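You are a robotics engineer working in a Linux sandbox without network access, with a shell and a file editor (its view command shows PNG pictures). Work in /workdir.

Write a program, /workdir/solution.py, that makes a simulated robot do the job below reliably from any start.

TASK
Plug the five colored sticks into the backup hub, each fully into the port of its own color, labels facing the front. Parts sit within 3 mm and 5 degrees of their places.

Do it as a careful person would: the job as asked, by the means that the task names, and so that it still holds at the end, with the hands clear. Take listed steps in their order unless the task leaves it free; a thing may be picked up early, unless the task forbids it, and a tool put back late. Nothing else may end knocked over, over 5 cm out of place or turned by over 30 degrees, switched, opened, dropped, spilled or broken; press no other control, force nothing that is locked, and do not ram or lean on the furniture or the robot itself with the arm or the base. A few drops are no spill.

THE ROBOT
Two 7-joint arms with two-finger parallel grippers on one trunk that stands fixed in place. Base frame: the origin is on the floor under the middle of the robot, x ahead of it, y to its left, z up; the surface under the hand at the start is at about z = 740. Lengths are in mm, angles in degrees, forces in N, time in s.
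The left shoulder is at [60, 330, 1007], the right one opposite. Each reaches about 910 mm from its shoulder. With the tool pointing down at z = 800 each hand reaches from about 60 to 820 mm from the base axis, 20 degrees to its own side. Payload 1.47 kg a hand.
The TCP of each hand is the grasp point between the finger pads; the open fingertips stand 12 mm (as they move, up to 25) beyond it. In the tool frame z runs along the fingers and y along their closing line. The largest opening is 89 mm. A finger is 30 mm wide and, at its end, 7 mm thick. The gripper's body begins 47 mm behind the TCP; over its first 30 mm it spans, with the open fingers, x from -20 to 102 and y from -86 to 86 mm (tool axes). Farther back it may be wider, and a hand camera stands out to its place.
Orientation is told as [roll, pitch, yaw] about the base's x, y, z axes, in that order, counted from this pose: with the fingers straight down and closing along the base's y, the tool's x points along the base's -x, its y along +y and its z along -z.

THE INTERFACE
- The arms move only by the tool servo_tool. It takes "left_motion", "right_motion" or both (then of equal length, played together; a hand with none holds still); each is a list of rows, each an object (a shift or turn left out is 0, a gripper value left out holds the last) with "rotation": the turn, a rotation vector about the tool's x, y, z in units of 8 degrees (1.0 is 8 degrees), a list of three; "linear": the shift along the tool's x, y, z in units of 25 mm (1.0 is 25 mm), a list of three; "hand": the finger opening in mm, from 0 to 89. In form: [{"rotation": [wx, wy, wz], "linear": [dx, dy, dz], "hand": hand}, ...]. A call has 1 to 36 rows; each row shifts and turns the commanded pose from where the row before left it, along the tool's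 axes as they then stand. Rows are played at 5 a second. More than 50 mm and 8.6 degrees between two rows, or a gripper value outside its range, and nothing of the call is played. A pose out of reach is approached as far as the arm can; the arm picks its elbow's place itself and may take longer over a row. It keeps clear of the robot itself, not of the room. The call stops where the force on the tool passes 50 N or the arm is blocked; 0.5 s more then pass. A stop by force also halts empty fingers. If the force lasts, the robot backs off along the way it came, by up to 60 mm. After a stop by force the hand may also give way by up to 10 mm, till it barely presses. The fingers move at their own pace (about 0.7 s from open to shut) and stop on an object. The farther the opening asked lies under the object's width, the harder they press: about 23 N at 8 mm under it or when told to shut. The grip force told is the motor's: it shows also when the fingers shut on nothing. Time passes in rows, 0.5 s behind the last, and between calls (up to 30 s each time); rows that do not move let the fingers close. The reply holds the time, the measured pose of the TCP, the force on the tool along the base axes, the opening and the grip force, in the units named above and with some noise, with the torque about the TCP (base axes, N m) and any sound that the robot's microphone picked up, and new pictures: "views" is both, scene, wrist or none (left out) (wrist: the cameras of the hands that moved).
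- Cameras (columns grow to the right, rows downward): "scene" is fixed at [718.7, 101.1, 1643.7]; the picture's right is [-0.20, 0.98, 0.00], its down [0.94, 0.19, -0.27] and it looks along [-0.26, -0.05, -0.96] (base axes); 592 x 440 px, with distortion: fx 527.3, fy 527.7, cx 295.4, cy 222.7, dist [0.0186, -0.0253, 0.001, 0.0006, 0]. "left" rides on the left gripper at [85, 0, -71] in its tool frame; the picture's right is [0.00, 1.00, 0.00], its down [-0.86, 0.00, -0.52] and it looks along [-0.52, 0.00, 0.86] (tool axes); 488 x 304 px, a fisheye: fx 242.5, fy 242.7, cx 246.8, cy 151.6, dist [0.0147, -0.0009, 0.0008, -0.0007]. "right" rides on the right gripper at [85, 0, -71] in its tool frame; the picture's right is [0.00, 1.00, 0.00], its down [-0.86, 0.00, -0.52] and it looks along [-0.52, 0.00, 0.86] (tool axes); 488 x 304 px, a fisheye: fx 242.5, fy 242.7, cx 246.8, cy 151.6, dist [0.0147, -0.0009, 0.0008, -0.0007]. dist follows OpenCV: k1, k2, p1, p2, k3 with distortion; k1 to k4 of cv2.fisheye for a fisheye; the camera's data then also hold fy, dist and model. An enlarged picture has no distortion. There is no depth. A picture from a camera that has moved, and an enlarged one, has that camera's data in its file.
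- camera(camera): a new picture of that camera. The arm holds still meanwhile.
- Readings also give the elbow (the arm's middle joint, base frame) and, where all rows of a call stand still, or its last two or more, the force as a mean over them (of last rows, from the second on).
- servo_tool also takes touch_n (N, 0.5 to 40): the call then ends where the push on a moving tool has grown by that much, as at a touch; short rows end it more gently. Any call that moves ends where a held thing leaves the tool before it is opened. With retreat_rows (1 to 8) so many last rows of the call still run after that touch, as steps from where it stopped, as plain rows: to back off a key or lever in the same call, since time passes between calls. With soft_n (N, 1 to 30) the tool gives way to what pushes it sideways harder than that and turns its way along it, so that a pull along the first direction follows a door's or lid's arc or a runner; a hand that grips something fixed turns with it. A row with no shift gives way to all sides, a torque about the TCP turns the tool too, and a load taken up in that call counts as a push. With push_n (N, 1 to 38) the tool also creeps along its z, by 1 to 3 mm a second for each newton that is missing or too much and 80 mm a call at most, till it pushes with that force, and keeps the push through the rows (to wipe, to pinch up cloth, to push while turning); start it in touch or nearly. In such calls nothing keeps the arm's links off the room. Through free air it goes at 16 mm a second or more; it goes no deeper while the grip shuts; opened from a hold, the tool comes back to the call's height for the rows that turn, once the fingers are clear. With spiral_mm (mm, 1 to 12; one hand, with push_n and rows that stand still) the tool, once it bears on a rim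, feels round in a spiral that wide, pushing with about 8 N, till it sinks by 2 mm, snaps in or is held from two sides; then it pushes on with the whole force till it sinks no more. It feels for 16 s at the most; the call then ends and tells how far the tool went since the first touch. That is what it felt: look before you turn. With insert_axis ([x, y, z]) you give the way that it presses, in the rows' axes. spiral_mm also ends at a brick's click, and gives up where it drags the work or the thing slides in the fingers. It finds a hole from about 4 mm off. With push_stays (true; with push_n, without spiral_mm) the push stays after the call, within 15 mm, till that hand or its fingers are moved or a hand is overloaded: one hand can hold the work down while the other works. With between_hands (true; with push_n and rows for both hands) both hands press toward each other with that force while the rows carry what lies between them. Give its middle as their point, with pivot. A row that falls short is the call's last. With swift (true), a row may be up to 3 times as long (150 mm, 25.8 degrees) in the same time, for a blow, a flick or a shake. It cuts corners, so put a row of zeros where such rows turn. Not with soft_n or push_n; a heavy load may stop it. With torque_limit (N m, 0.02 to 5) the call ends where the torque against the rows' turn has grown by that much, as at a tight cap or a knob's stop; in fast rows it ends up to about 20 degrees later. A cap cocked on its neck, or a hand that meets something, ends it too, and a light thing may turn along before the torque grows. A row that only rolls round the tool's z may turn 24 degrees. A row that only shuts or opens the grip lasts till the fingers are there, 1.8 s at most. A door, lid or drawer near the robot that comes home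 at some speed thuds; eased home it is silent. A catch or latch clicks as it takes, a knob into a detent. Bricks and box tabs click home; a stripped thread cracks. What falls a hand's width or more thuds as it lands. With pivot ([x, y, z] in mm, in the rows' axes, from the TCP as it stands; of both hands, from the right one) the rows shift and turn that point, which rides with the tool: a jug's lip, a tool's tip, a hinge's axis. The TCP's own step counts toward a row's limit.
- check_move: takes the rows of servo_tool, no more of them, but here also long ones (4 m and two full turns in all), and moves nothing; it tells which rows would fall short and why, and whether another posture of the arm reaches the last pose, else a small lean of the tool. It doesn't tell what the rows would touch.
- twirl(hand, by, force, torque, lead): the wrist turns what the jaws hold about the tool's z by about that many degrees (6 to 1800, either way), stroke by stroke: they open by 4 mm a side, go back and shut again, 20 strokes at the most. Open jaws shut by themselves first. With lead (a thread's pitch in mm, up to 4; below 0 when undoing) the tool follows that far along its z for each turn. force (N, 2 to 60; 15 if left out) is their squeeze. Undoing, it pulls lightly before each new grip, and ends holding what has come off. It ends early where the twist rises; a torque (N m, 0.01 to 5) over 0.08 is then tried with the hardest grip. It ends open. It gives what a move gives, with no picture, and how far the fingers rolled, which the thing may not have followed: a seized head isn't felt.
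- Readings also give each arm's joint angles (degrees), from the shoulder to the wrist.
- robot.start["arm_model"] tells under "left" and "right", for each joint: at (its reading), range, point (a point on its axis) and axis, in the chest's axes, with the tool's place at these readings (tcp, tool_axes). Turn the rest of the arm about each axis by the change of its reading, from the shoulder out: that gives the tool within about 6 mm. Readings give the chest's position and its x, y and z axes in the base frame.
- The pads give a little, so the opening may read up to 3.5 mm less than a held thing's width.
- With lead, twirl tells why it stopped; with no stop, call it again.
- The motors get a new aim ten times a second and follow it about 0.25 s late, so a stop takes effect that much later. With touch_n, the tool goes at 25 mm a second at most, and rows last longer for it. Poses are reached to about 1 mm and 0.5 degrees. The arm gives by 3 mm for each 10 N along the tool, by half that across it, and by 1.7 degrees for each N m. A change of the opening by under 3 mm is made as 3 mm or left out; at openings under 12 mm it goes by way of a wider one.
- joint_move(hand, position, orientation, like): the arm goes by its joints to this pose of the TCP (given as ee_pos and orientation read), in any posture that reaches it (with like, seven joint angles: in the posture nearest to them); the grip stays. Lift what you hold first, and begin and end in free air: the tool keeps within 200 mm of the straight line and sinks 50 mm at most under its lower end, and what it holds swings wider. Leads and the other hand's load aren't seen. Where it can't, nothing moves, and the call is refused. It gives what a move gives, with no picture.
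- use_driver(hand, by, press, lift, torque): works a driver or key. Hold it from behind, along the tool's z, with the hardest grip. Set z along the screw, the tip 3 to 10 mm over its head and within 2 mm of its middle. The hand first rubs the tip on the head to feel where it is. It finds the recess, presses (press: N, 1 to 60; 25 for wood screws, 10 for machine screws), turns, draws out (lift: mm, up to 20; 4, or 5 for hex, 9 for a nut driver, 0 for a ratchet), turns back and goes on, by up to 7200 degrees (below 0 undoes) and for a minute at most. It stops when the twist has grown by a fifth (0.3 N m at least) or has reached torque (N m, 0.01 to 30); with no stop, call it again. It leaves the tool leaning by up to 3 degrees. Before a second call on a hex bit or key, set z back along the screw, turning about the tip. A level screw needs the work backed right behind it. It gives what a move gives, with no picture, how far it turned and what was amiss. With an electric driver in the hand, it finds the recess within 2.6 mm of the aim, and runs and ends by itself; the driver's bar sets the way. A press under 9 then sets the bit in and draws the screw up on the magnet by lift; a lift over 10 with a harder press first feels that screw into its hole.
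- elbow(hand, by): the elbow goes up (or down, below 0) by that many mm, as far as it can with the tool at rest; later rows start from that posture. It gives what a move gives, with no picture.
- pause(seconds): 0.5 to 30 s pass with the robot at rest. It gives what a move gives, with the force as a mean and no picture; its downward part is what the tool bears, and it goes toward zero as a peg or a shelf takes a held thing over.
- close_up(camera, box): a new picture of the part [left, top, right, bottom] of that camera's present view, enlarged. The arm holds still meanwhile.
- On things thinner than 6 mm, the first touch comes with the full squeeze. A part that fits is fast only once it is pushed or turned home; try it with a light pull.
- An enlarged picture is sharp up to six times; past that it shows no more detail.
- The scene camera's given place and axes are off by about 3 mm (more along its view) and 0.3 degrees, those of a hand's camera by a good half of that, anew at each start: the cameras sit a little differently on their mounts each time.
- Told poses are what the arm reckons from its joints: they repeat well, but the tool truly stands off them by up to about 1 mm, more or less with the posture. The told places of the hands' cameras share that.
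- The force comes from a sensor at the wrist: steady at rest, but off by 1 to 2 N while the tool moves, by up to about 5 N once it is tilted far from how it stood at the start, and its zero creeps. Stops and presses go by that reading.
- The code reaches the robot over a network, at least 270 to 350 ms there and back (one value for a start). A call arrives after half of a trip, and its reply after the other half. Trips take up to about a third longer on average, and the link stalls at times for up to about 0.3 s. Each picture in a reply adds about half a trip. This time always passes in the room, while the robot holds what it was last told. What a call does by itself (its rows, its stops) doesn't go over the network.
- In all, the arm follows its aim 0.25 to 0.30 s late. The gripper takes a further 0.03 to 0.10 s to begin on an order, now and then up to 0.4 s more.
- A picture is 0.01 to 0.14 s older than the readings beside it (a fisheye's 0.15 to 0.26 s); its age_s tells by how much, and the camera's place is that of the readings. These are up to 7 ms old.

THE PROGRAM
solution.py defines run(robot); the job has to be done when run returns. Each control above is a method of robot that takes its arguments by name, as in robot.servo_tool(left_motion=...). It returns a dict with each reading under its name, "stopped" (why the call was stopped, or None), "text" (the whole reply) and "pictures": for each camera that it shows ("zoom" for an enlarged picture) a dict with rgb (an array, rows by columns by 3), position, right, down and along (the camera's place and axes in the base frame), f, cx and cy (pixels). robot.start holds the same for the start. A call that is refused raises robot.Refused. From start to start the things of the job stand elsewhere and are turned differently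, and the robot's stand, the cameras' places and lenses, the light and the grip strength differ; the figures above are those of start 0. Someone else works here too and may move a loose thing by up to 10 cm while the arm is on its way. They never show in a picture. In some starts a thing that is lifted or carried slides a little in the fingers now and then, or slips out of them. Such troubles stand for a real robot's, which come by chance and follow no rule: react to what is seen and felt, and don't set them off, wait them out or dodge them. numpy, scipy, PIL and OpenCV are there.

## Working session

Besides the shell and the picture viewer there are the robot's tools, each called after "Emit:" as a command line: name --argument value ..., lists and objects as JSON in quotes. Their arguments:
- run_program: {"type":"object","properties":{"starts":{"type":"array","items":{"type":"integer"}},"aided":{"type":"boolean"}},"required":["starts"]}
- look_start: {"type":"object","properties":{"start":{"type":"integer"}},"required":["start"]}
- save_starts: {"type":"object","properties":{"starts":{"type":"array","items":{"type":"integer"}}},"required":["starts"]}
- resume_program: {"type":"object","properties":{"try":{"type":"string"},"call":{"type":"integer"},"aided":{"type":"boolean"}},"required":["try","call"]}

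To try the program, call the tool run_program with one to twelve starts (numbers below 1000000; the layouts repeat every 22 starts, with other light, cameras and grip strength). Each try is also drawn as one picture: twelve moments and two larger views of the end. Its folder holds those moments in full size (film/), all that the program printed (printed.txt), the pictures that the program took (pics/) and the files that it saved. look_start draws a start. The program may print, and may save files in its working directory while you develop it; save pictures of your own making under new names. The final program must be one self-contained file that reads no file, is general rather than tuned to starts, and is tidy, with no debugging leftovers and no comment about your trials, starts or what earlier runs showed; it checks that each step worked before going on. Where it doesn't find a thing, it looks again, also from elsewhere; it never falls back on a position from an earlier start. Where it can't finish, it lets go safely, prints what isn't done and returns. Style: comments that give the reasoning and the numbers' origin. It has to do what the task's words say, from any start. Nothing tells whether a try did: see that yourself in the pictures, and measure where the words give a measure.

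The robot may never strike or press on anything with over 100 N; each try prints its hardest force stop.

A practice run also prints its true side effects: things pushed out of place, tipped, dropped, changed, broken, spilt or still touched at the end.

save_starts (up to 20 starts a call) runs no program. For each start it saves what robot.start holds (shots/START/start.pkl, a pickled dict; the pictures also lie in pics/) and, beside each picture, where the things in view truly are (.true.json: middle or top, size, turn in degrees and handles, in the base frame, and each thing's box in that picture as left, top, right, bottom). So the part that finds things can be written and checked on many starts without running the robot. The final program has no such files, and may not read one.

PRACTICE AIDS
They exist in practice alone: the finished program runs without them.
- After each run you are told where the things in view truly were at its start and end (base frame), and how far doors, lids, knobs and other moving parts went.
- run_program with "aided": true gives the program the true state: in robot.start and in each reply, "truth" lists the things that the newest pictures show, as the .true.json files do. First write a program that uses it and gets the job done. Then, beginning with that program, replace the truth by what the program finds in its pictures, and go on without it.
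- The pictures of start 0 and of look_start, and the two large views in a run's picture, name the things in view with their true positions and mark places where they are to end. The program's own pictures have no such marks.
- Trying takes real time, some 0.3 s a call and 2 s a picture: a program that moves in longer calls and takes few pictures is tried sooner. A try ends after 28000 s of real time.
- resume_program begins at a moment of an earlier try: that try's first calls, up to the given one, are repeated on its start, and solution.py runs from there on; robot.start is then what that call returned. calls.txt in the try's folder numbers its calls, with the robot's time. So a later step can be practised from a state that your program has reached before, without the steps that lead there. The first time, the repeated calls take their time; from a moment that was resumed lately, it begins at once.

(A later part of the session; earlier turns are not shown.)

View /workdir/pics/sheet0.png

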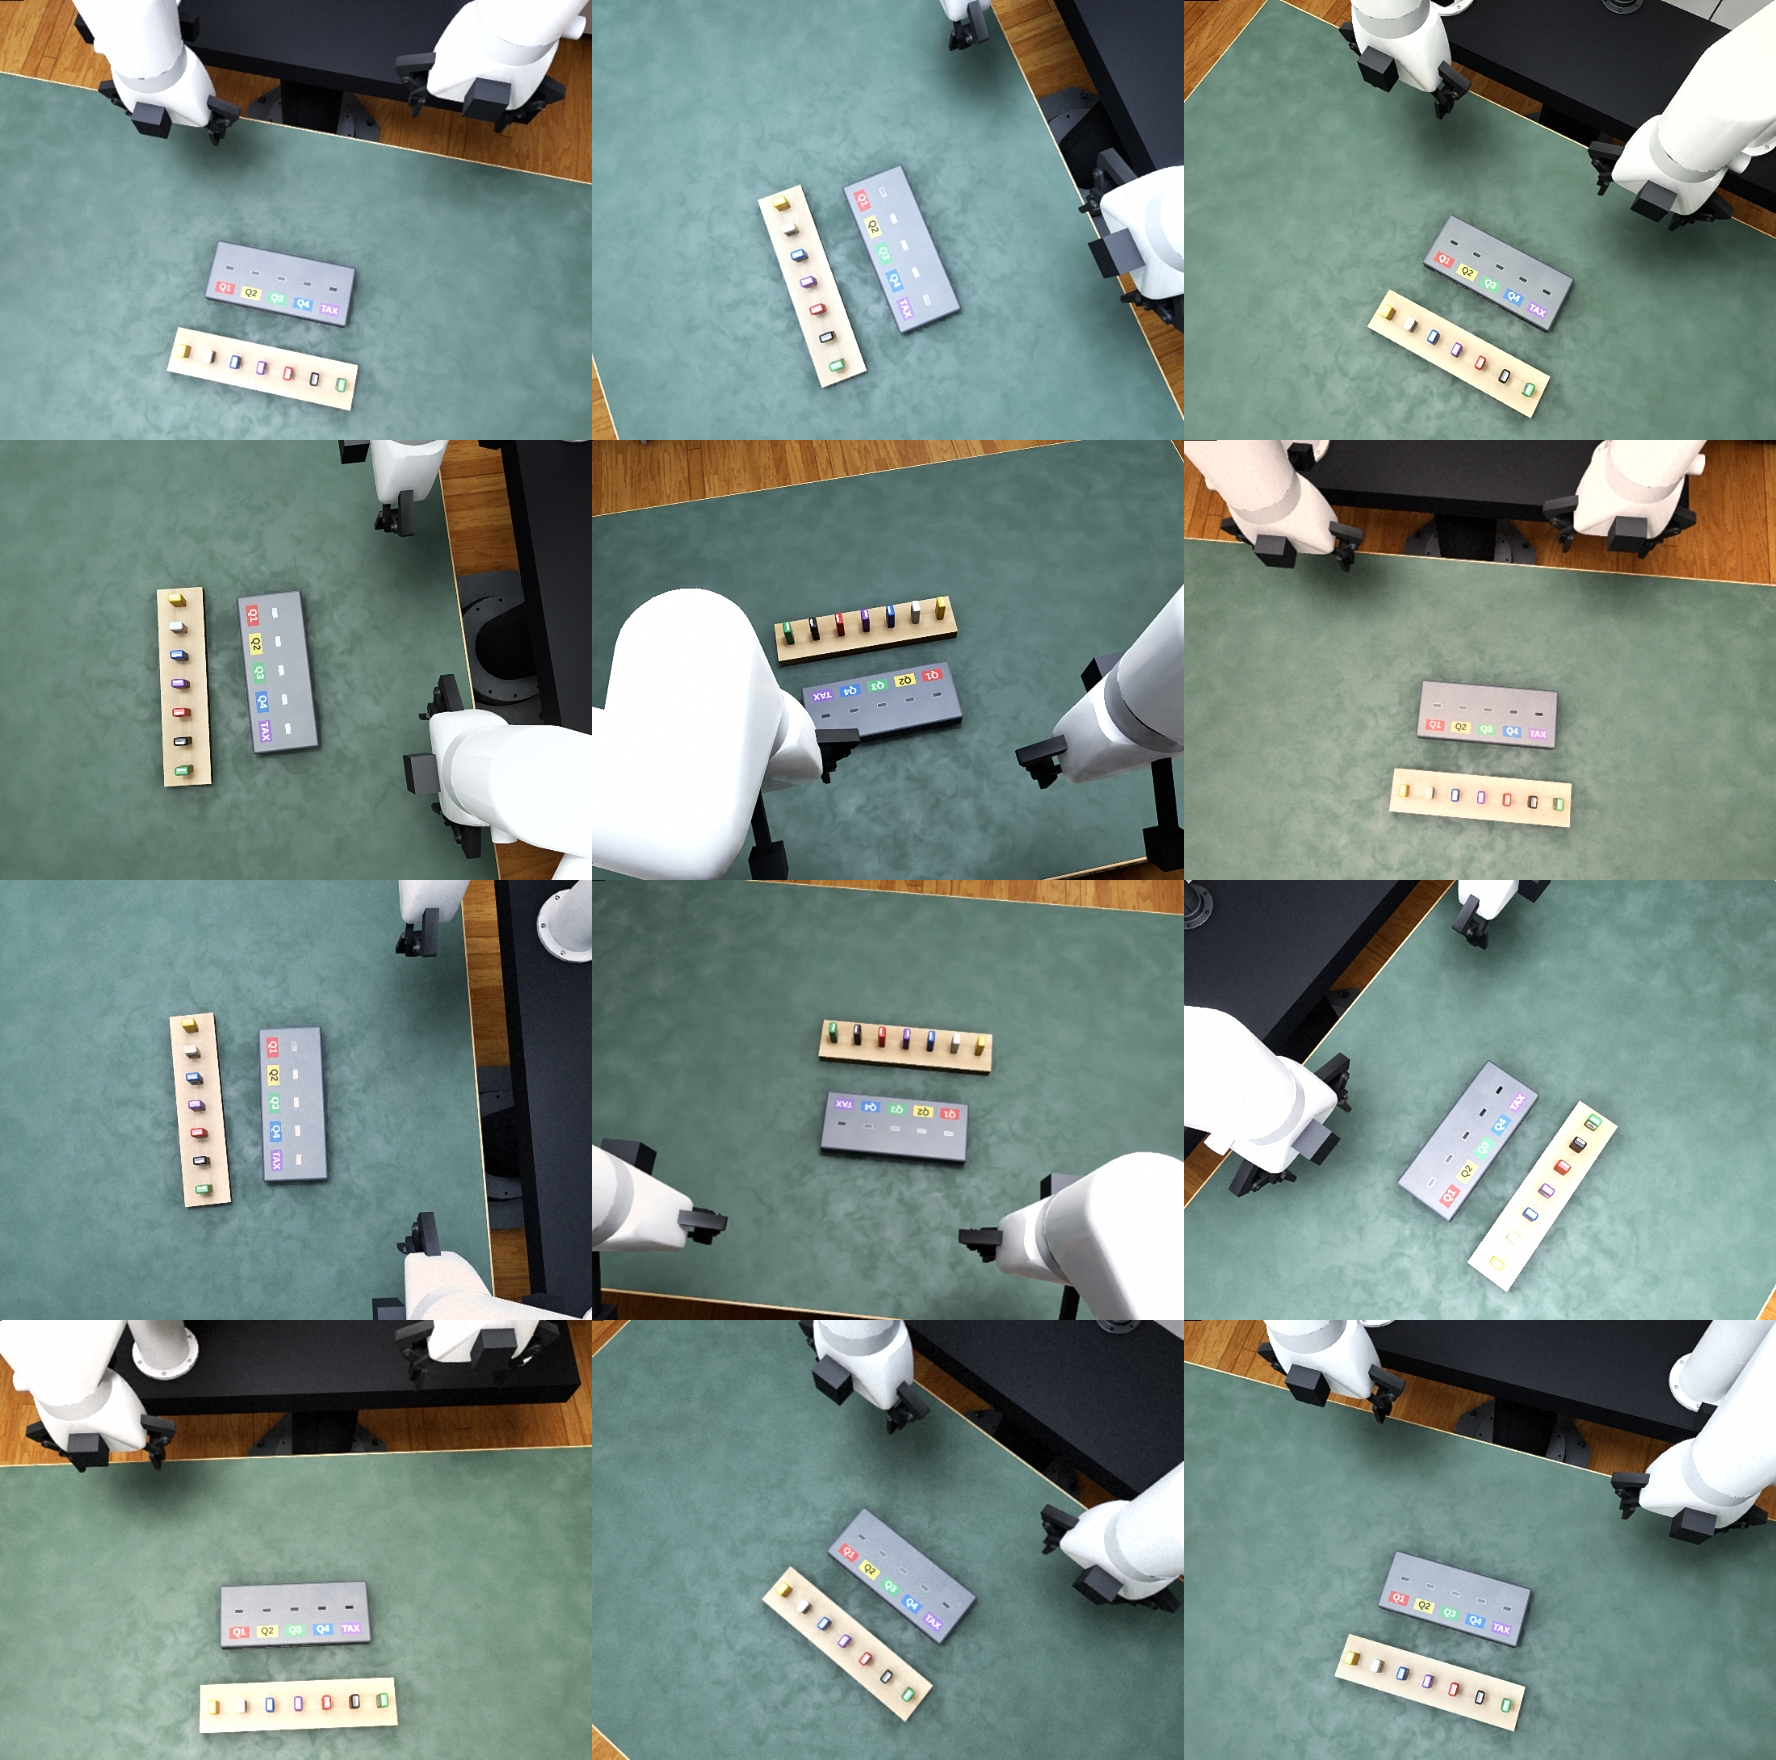

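View /workdir/pics/sheet1.png

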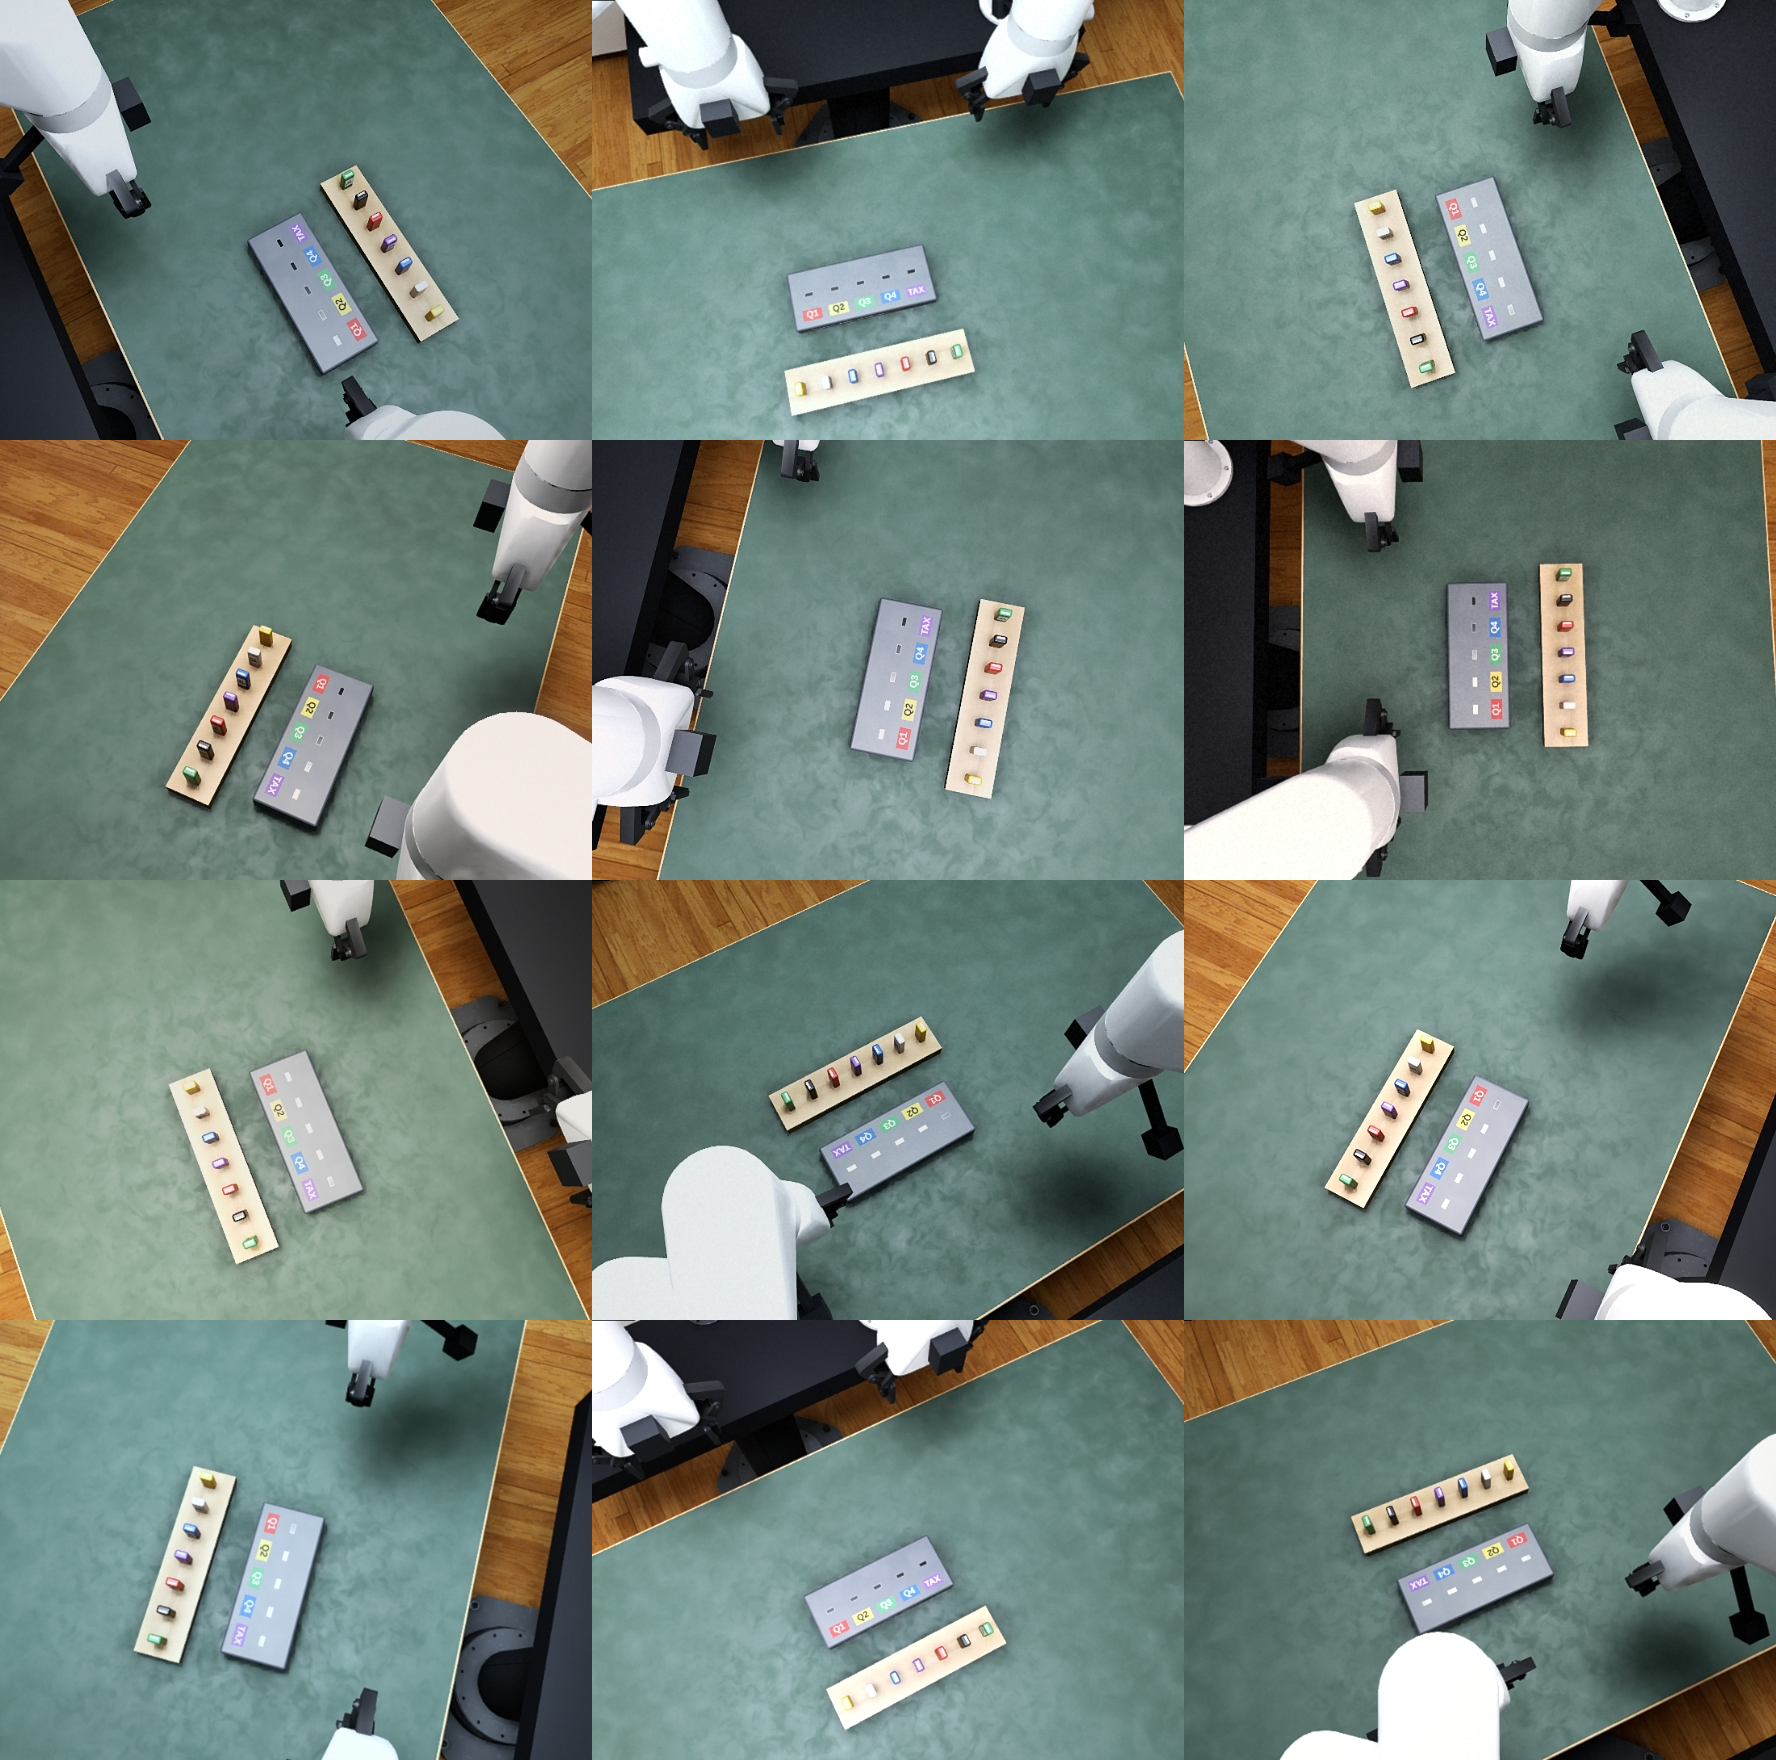

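```bash
mkdir -p /workdir/dev; cd /workdir; cat > dev/lib0.py <<'E'
import numpy as np, pickle, time
from scipy.spatial.transform import Rotation as Rot
from PIL import Image
DOWN=np.diag([-1.,1,-1])
def rpy(o): return Rot.from_euler('xyz',o,degrees=True).as_matrix()@DOWN
def ori(yaw=0,pitch=0,roll=0):
    # pitch>0: fingers lean to the side opposite the camera
    return Rot.from_euler('z',yaw,degrees=True).as_matrix()@Rot.from_euler('y',-pitch,degrees=True).as_matrix()@Rot.from_euler('x',roll,degrees=True).as_matrix()@DOWN
class B:
    def __init__(s,robot):
        s.r=robot; s.last=dict(robot.start); s.n=0; s.log=[]
    def upd(s,rep):
        s.last.update({k:v for k,v in rep.items() if k!='pictures'}); return rep
    def pose(s,h): return np.array(s.last[h+'_ee_pos']),rpy(s.last[h+'_orientation'])
    def rows(s,p0,R0,p1,R1,hand=None,step=40,turn=8):
        rv=Rot.from_matrix(R0.T@R1).as_rotvec(degrees=True)
        n=max(1,int(np.ceil(np.linalg.norm(p1-p0)/step)),int(np.ceil(np.linalg.norm(rv)/turn)))
        out=[];R=R0
        for i in range(n):
            row={'rotation':list(rv/n/8),'linear':list(R.T@(p1-p0)/n/25)}
            if hand is not None: row['hand']=hand
            out.append(row); R=R@Rot.from_rotvec(rv/n,degrees=True).as_matrix()
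        return out
    def go(s,h,p,R=None,hand=None,step=40,turn=8,quiet=False,**k):
        p0,R0=s.pose(h)
        R=R0 if R is None else R
        rows=s.rows(p0,R0,np.array(p,float),R,hand,step,turn)
        for i in range(0,len(rows),36):
            rep=s.upd(s.r.servo_tool(**{h+'_motion':rows[i:i+36]},**k))
        if not quiet: s.say(h,rep,'go %s'%np.round(p,1))
        return rep
    def say(s,h,rep,t=''):
        print(t,'-> t',rep.get('t'),rep.get(h+'_ee_pos'),rep.get(h+'_orientation'),'F',rep.get(h+'_ft_force'),'T',rep.get(h+'_ft_torque'),'op',rep.get(h+'_opening'),rep.get(h+'_finger_force'),'J',rep.get(h+'_joint angles'),rep['stopped'])
    def save(s,rep,name):
        with open('%s.pkl'%name,'wb') as f: pickle.dump(rep,f)
        return rep
    def cam(s,c,name): return s.save(s.upd(s.r.camera(camera=c)),name)
    def zoom(s,c,box,name): return s.save(s.upd(s.r.close_up(camera=c,box=box)),name)
E
cat > dev/e1.py <<'E'
def run(robot):
    b=B(robot)
    b.go('right',[590,-20,860],ori(0,0))
    r=b.cam('right','a1'); print(r['text']); print(r.keys())
    r=b.zoom('right',[184,110,304,190],'a2'); print(r['text']); print({k:v for k,v in r['pictures']['zoom'].items() if k!='rgb'}, r['pictures']['zoom']['rgb'].shape)
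    b.go('right',[690,-76,860],ori(0,10))
    b.cam('right','a3')
    p,R=b.pose('right')
    for tgt,Rt in (([730,-76,800],ori(0,0)),([730,0,800],ori(0,0)),([730,50,800],ori(0,10)),([730,50,800],ori(0,25))):
        r=robot.check_move(right_motion=b.rows(p,R,np.array(tgt,float),Rt)); print(r['text'],{k:v for k,v in r.items() if k!='text'})
    b.go('right',[690,-100,860],ori(-60,20))
    b.cam('right','a4')
    b.go('right',[590,-34,850],ori(-90,0))
    b.cam('right','a5')
    b.go('right',[590,50,810],ori(-90,0))
    b.cam('right','a6')
    b.zoom('right',[184,140,304,220],'a7')
    b.go('right',[450,-250,950],ori(0,0))
    b.go('left',[690,150,870],ori(60,20))
    b.cam('left','a8')
    b.zoom('scene',[160,230,380,420],'a9')
E
cat dev/lib0.py dev/e1.py > solution.py
```

```text
(no output)
```

Emit:
run_program --starts '[0]' --aided true

```text
start 0: the program ran to its end; ended at 21 s after 20 calls; force stops 0; side effects: none; picture: runs/004_start0/film.png
truly, at the start (base frame, mm): first quarter stick middle [730.0, 92.0, 781.0], turned 0.0 degrees; second quarter stick middle [730.0, -76.0, 781.0], turned 180.0 degrees; third quarter stick middle [730.0, 176.0, 781.0], turned 180.0 degrees; fourth quarter stick middle [730.0, 8.0, 781.0], turned 0.0 degrees; tax key stick middle [730.0, 50.0, 781.0], turned 180.0 degrees; backup hub middle [590.0, 50.0, 758.0], turned 90.0 degrees; old white stick middle [730.0, -34.0, 781.0], turned 0.0 degrees; stick rack middle [730.0, 50.0, 752.0], turned 90.0 degrees; old black stick middle [730.0, 134.0, 781.0], turned 0.0 degrees
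truly, at the end (base frame, mm): first quarter stick middle [730.0, 92.0, 781.0], turned 0.0 degrees; second quarter stick middle [730.0, -76.0, 781.0], turned 180.0 degrees; third quarter stick middle [730.0, 176.0, 781.0], turned 180.0 degrees; fourth quarter stick middle [730.0, 8.0, 781.0], turned 0.0 degrees; tax key stick middle [730.0, 50.0, 781.0], turned 180.0 degrees; old black stick middle [730.0, 134.0, 781.0], turned 0.0 degrees; stick rack middle [730.0, 50.0, 752.0], turned 90.0 degrees; backup hub middle [590.0, 50.0, 758.0], turned 90.0 degrees; old white stick middle [730.0, -34.0, 781.0], turned 0.0 degrees
40.0, 100.0, 36.0], 'yaw': 90.0, 'tilt': 0, 'foot_top_z': [740.0, 776.0]}, {'name': 'old black stick', 'centre': [730.0, 134.0, 781.0], 'size': [20.0, 12.0, 57.0], 'yaw': 0.0, 'tilt': 0, 'foot_top_z': [753.0, 810.0]}], 'pictures': {}}
every row is in reach {'stopped': None, 'every row is in reach': '', 'truth': [{'name': 'first quarter stick', 'centre': [730.0, 92.0, 781.0], 'size': [20.0, 12.0, 57.0], 'yaw': 0.0, 'tilt': 0, 'foot_top_z': [753.0, 810.0]}, {'name': 'second quarter stick', 'centre': [730.0, -76.0, 781.0], 'size': [20.0, 12.0, 57.0], 'yaw': 180.0, 'tilt': 0, 'foot_top_z': [753.0, 810.0]}, {'name': 'third quarter stick', 'centre': [730.0, 176.0, 781.0], 'size': [20.0, 12.0, 57.0], 'yaw': 180.0, 'tilt': 0, 'foot_top_z': [753.0, 810.0]}, {'name': 'fourth quarter stick', 'centre': [730.0, 8.0, 781.0], 'size': [20.0, 12.0, 57.0], 'yaw': 0.0, 'tilt': 0, 'foot_top_z': [753.0, 810.0]}, {'name': 'tax key stick', 'centre': [730.0, 50.0, 781.0], 'size': [20.0, 12.0, 57.0], 'yaw': 180.0, 'tilt': 0, 'foot_top_z': [753.0, 810.0]}, {'name': 'old white stick', 'centre': [730.0, -34.0, 781.0], 'size': [20.0, 12.0, 57.0], 'yaw': 0.0, 'tilt': 0, 'foot_top_z':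 [753.0, 810.0]}, {'name': 'stick rack', 'centre': [730.0, 50.0, 752.0], 'size': [300.0, 70.0, 24.0], 'yaw': 90.0, 'tilt': 0, 'foot_top_z': [740.0, 764.0]}, {'name': 'backup hub', 'centre': [590.0, 50.0, 758.0], 'size': [240.0, 100.0, 36.0], 'yaw': 90.0, 'tilt': 0, 'foot_top_z': [740.0, 776.0]}, {'name': 'old black stick', 'centre': [730.0, 134.0, 781.0], 'size': [20.0, 12.0, 57.0], 'yaw': 0.0, 'tilt': 0, 'foot_top_z': [753.0, 810.0]}], 'pictures': {}}
go [ 690 -100  860] -> t 8.9 [689.9, -100.3, 859.4] [0.2, -19.8, -60.2] F [0.0, -0.4, -0.1] T [0.04, -0.01, 0.0] op 88.8 0.0 J [39.7, 46.6, -21.0, 72.2, -5.3, 61.4, -92.2] None
go [590 -34 850] -> t 11.2 [589.7, -34.1, 850.1] [0.0, -0.1, -90.1] F [-0.2, -0.7, 0.0] T [0.1, -0.04, 0.0] op 88.8 0.1 J [44.2, 34.5, -18.9, 90.7, 12.5, 57.1, -68.3] None
go [590  50 810] -> t 13.1 [589.6, 49.8, 809.2] [0.0, -0.2, -89.9] F [0.4, -0.2, -0.4] T [0.04, 0.07, 0.0] op 88.8 0.1 J [46.4, 46.6, -15.4, 76.7, 12.9, 58.5, -61.3] None
go [ 450 -250  950] -> t 17.4 [449.6, -250.3, 949.9] [0.1, -0.1, 0.2] F [-0.5, -0.8, 0.1] T [0.12, -0.05, 0.01] op 88.8 0.0 J [30.9, -13.3, -18.3, 133.2, -4.7, 59.4, -164.8] None
go [690 150 870] -> t 20.3 [690.3, 150.9, 870.5] [0.1, -20.2, 60.2] F [0.4, -0.5, 0.0] T [0.07, 0.04, 0.04] op 88.8 0.1 J [47.6, 45.5, -37.1, 79.5, 6.5, 58.2, -102.6] None
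```

```bash
cd /workdir/runs/004_start0; ls . pics; cut -c1-420 printed.txt | head -70; cat calls.txt | cut -c1-150
```

```text
.:
a1.pkl
a2.pkl
a3.pkl
a4.pkl
a5.pkl
a6.pkl
a7.pkl
a8.pkl
a9.pkl
calls.txt
film
film.png
pics
printed.txt
solution.py

pics:
000_left.json
000_left.png
000_right.json
000_right.png
000_scene.json
000_scene.png
002_right.json
002_right.png
003_zoom.json
003_zoom.png
005_right.json
005_right.png
012_right.json
012_right.png
015_right.json
015_right.png
017_right.json
017_right.png
018_zoom.json
018_zoom.png
022_left.json
022_left.png
023_zoom.json
023_zoom.png
go [590 -20 860] -> t 2.1 [590.3, -20.4, 859.0] [-0.1, 0.2, 0.0] F [-0.1, -0.2, 0.3] T [0.03, -0.01, 0.0] op 88.8 0.1 J [29.7, 33.9, 0.8, 88.0, -0.5, 58.3, -149.4] None
taken
dict_keys(['stopped', 'text', 'taken', 'truth', 'pictures'])
3.95 times; it has an f, cx and cy of its own
{'position': array([505.2, -21.7, 931.2]), 'right': array([1.4e-03, 1.0e+00, 2.0e-04]), 'down': array([ 0.8564, -0.0012,  0.5162]), 'along': array([ 5.162e-01, -5.000e-04, -8.564e-01]), 'f': 957.6, 'cx': 255.5, 'cy': 250.4, 'age_s': 0.185} (488, 488, 3)
go [690 -76 860] -> t 4.7 [690.1, -76.1, 861.4] [-0.1, -10.0, 0.0] F [-0.2, -0.3, -0.3] T [0.04, -0.03, 0.01] op 88.8 0.0 J [25.7, 40.3, -3.7, 79.8, -2.1, 50.8, -155.7] None
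every row is in reach {'stopped': None, 'every row is in reach': '', 'truth': [{'name': 'first quarter stick', 'centre': [730.0, 92.0, 781.0], 'size': [20.0, 12.0, 57.0], 'yaw': 0.0, 'tilt': 0, 'foot_top_z': [753.0, 810.0]}, {'name': 'second quarter stick', 'centre': [730.0, -76.0, 781.0], 'size': [20.0, 12.0, 57.0], 'yaw': 180.0, 'tilt': 0, 'foot_top_z': [753.0, 810.0]}, {'name': 'third quarter stick', 'centre': [73
right hand would fall short: row 3 (row 3: the arm is stretched; short by 22.0 mm and 2.0 degrees; no clear posture reaches the last pose from here; it does with the tool turned by [21.0, -21.0, 0.0] degrees about the base axes) {'stopped': None, 'right hand would fall short': 'row 3 (row 3: the arm is stretched; short by 22.0 mm and 2.0 degrees; no clear posture reaches the last pose from here; it does with the tool
right hand would fall short: row 4 (row 4: the arm is stretched; short by 13.0 mm and 0.0 degrees; no clear posture reaches the last pose from here; it does with the tool turned by [10.0, -11.0, 2.0] degrees about the base axes) {'stopped': None, 'right hand would fall short': 'row 4 (row 4: the arm is stretched; short by 13.0 mm and 0.0 degrees; no clear posture reaches the last pose from here; it does with the tool
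every row is in reach {'stopped': None, 'every row is in reach': '', 'truth': [{'name': 'first quarter stick', 'centre': [730.0, 92.0, 781.0], 'size': [20.0, 12.0, 57.0], 'yaw': 0.0, 'tilt': 0, 'foot_top_z': [753.0, 810.0]}, {'name': 'second quarter stick', 'centre': [730.0, -76.0, 781.0], 'size': [20.0, 12.0, 57.0], 'yaw': 180.0, 'tilt': 0, 'foot_top_z': [753.0, 810.0]}, {'name': 'third quarter stick', 'centre': [73
go [ 690 -100  860] -> t 8.9 [689.9, -100.3, 859.4] [0.2, -19.8, -60.2] F [0.0, -0.4, -0.1] T [0.04, -0.01, 0.0] op 88.8 0.0 J [39.7, 46.6, -21.0, 72.2, -5.3, 61.4, -92.2] None
go [590 -34 850] -> t 11.2 [589.7, -34.1, 850.1] [0.0, -0.1, -90.1] F [-0.2, -0.7, 0.0] T [0.1, -0.04, 0.0] op 88.8 0.1 J [44.2, 34.5, -18.9, 90.7, 12.5, 57.1, -68.3] None
go [590  50 810] -> t 13.1 [589.6, 49.8, 809.2] [0.0, -0.2, -89.9] F [0.4, -0.2, -0.4] T [0.04, 0.07, 0.0] op 88.8 0.1 J [46.4, 46.6, -15.4, 76.7, 12.9, 58.5, -61.3] None
go [ 450 -250  950] -> t 17.4 [449.6, -250.3, 949.9] [0.1, -0.1, 0.2] F [-0.5, -0.8, 0.1] T [0.12, -0.05, 0.01] op 88.8 0.0 J [30.9, -13.3, -18.3, 133.2, -4.7, 59.4, -164.8] None
go [690 150 870] -> t 20.3 [690.3, 150.9, 870.5] [0.1, -20.2, 60.2] F [0.4, -0.5, 0.0] T [0.07, 0.04, 0.04] op 88.8 0.1 J [47.6, 45.5, -37.1, 79.5, 6.5, 58.2, -102.6] None
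1 2.1 s servo_tool
2 2.4 s camera
3 2.9 s close_up
4 4.7 s servo_tool
5 5.0 s camera
6 5.5 s check_move
7 5.8 s check_move
8 6.1 s check_move
9 6.4 s check_move
10 8.9 s servo_tool
11 9.2 s camera
12 11.2 s servo_tool
13 11.5 s camera
14 13.1 s servo_tool
15 13.4 s camera
16 13.9 s close_up
17 17.4 s servo_tool
18 20.3 s servo_tool
19 20.6 s camera
20 21.1 s close_up
```

```bash
cd /workdir; cat > dev/sheet.py <<'E'
import sys,numpy as np
from PIL import Image,ImageDraw
def sheet(files,out,cols=3,scale=1.0,crop=None):
    ims=[Image.open(f).convert('RGB') if isinstance(f,str) else Image.fromarray(f) for f in files]
    if crop: ims=[i.crop(crop) for i in ims]
    ims=[i.resize((int(i.width*scale),int(i.height*scale)),Image.BICUBIC) for i in ims]
    w=max(i.width for i in ims);h=max(i.height for i in ims)
    S=Image.new('RGB',(w*min(cols,len(ims)),h*((len(ims)+cols-1)//cols)))
    for k,i in enumerate(ims):
        if isinstance(files[k],str): ImageDraw.Draw(i).text((3,3),files[k].split('/')[-1],fill=(255,255,0))
        S.paste(i,((k%cols)*w,(k//cols)*h))
    S.save(out)
if __name__=='__main__':
    sheet(sys.argv[4:],sys.argv[1],int(sys.argv[2]),float(sys.argv[3]))
E
P=runs/004_start0/pics; python3 dev/sheet.py pics/s.png 2 1.6 $P/002_right.png $P/005_right.png $P/012_right.png $P/015_right.png $P/017_right.png $P/022_left.png;  python3 dev/sheet.py pics/s2.png 3 1 $P/*zoom.png
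```

```text
(no output)
```

View /workdir/pics/s.png

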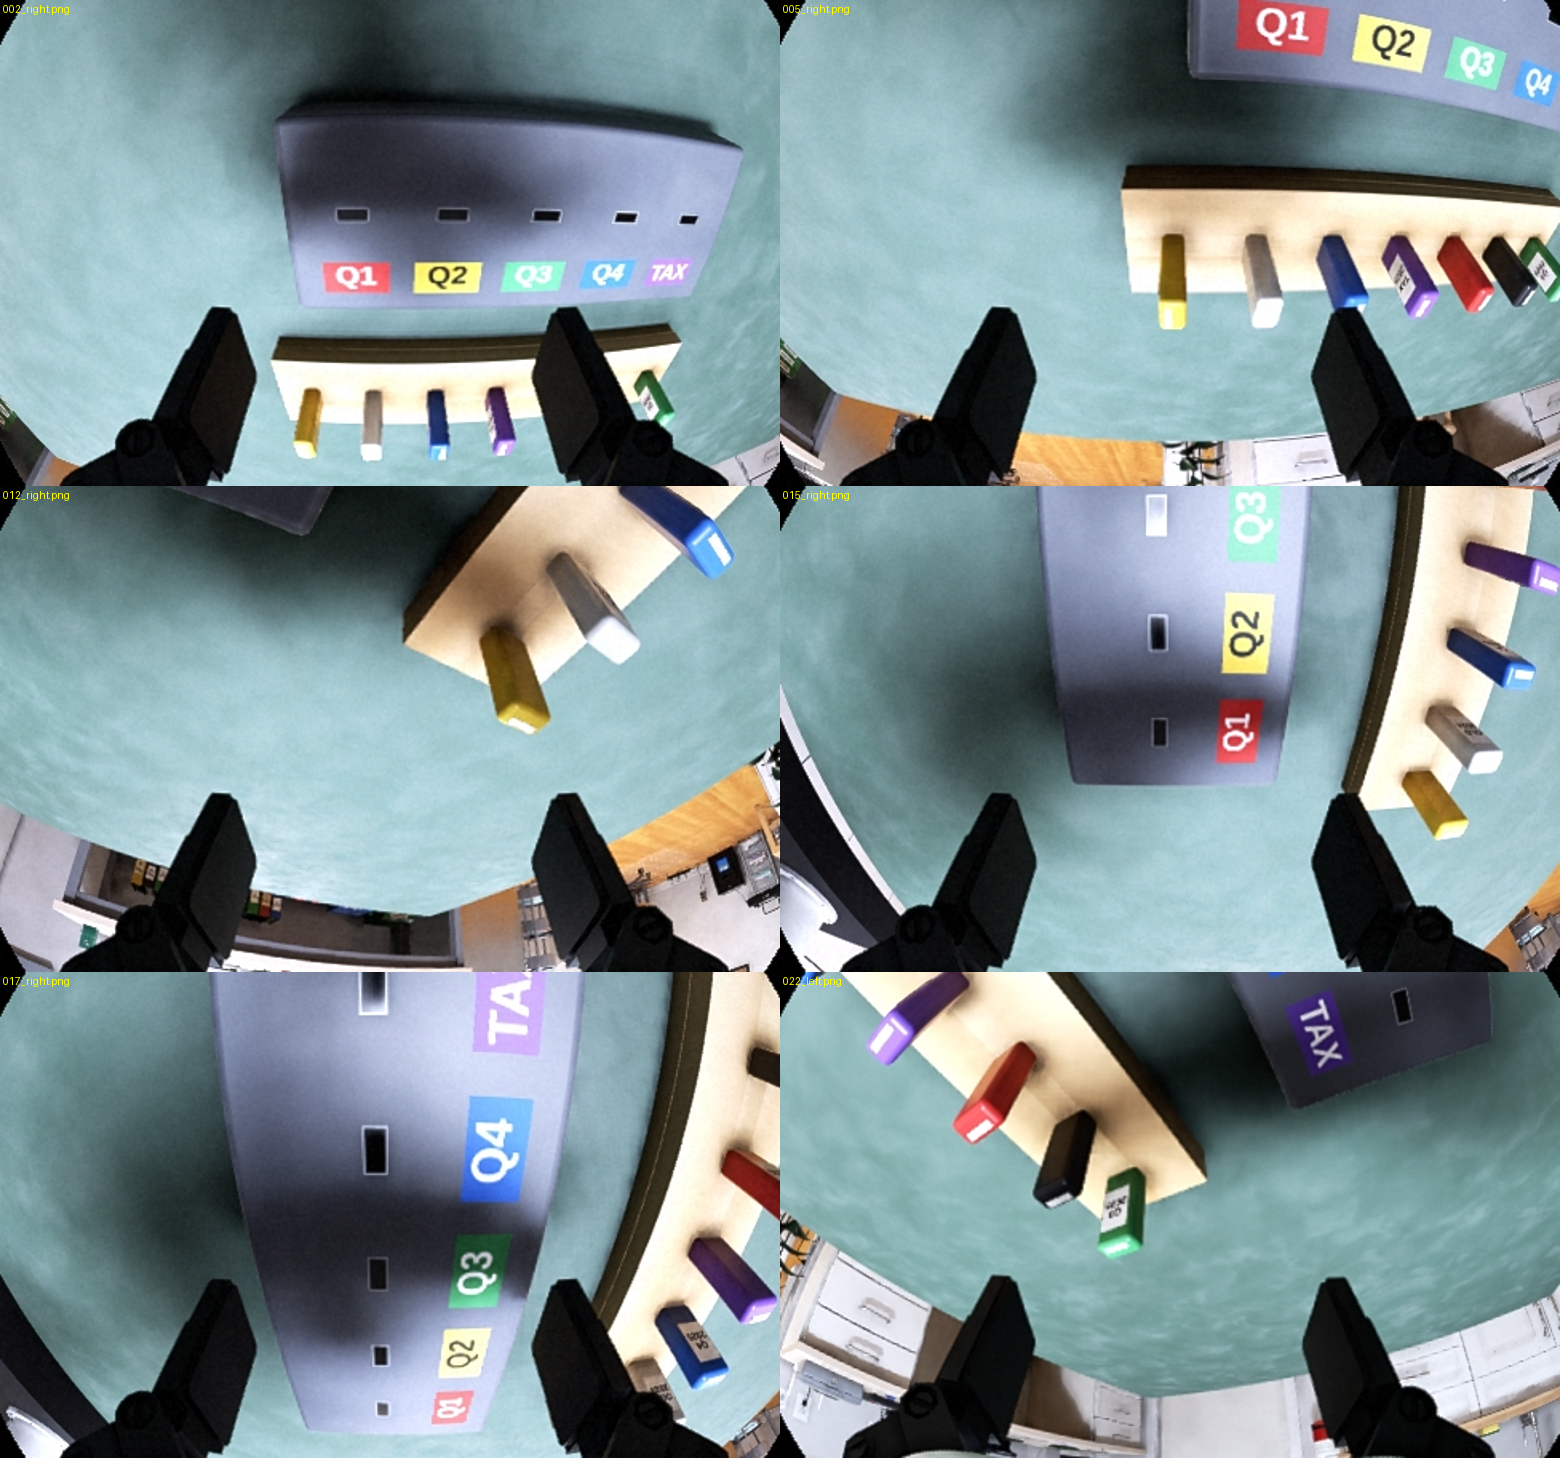

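View /workdir/pics/s2.png

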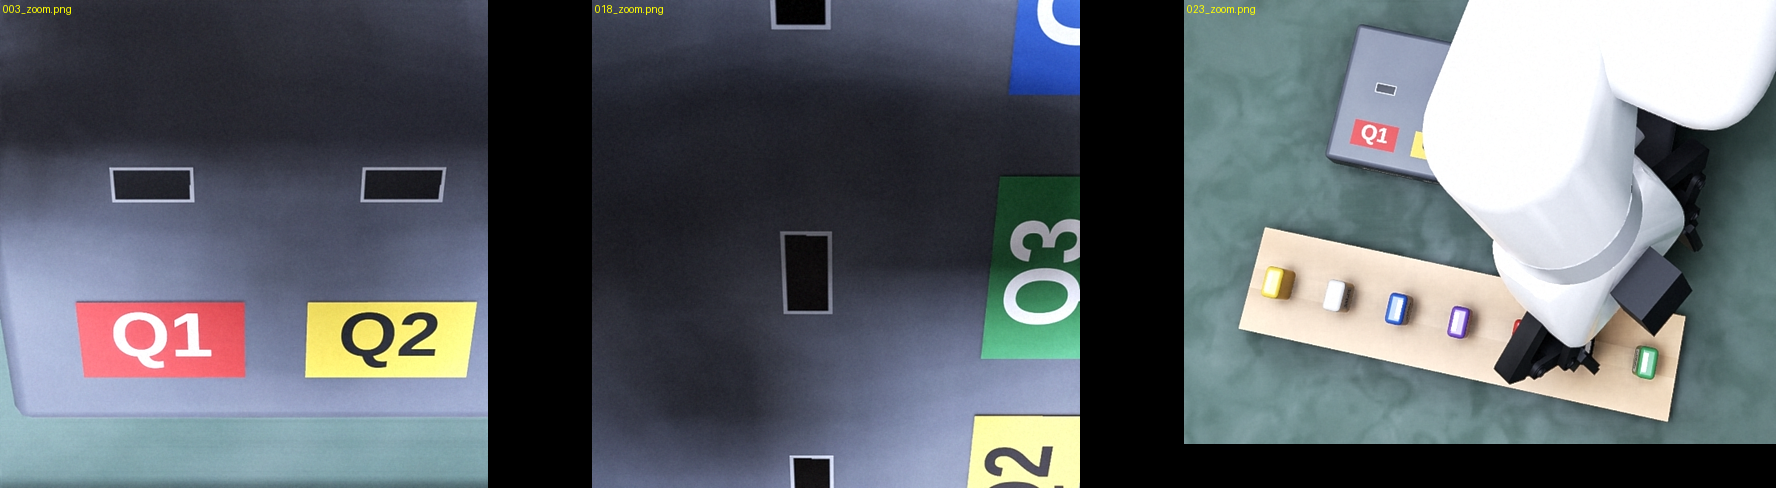

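View /workdir/runs/004_start0/film.png

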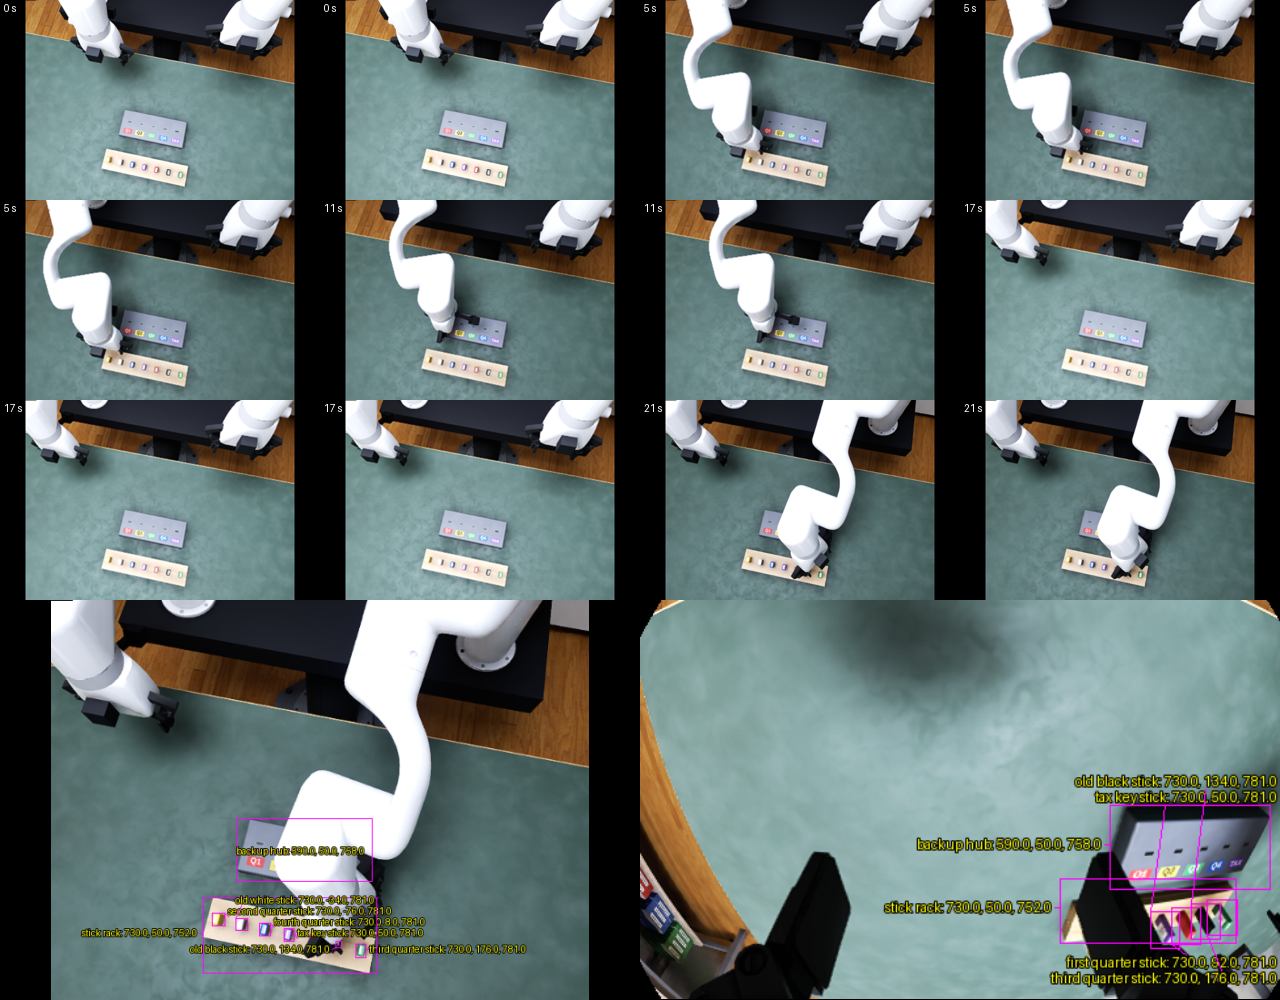

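```bash
cd /workdir; cat > dev/cam.py <<'E'
import numpy as np,cv2,pickle
def project(pic,P):
    P=np.asarray(P,float); d=P-pic['position']
    x,y,z=d@pic['right'],d@pic['down'],d@pic['along']
    m=pic.get('model'); k=pic.get('dist')
    if m=='fisheye':
        r=np.maximum(np.hypot(x,y),1e-9); t=np.arctan2(r,z); t2=t*t
        s=t*(1+t2*(k[0]+t2*(k[1]+t2*(k[2]+t2*k[3]))))/r
        u,v=x*s,y*s
    else:
        u,v=x/z,y/z
        if m=='radial':
            r2=u*u+v*v; s=1+r2*(k[0]+r2*(k[1]+r2*k[4]))
            u,v=u*s+2*k[2]*u*v+k[3]*(r2+2*u*u),v*s+k[2]*(r2+2*v*v)+2*k[3]*u*v
    return np.stack([pic['cx']+pic['f']*u,pic['cy']+pic.get('fy',pic['f'])*v],-1)
def rect(pic,x0,x1,y0,y1,z,res):
    X,Y=np.meshgrid(np.arange(x0,x1,res),np.arange(y0,y1,res),indexing='ij')
    uv=project(pic,np.stack([X,Y,np.full_like(X,z)],-1)).astype(np.float32)
    return cv2.remap(pic['rgb'],uv[...,0],uv[...,1],cv2.INTER_CUBIC)
def load(f,c=None):
    p=pickle.load(open(f,'rb'))['pictures']
    return p[c] if c else next(iter(p.values()))
E
python3 - <<'E'
import sys; sys.path.insert(0,'dev')
from cam import *; from sheet import sheet
d='runs/004_start0/'
ims=[]
for n in ('a1','a5','a6'):
    im=rect(load(d+n+'.pkl'),530,650,-80,180,776,0.2).copy()
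    for y in range(-80,180,10): cv2.line(im,(int((y+80)*5),0),(int((y+80)*5),20 if y%50 else 600),(255,255,0),1)
    for x in range(530,650,10): cv2.line(im,(0,int((x-530)*5)),(20 if x%50 else 1300,int((x-530)*5)),(255,255,0),1)
    ims.append(im[200:])
sheet(ims,'pics/s.png',1)
# port measure
for n,ys in (('a2',(-34,8)),('a7',(92,))):
  for y in ys:
    im=rect(load(d+n+'.pkl'),590,612,y-14,y+14,776,0.05).astype(float).mean(2)
    px=im[:,230:330].mean(1); py=im[190:250].mean(0)
    from scipy.signal import find_peaks
    print(n,y,[590+0.05*i for i in find_peaks(px,prominence=25)[0]],[y-14+0.05*i for i in find_peaks(py,prominence=25)[0]])
E
```

```text
a2 -34 [np.float64(609.3)] []
a2 8 [np.float64(608.95)] []
a7 92 [] [np.float64(88.1)]
```

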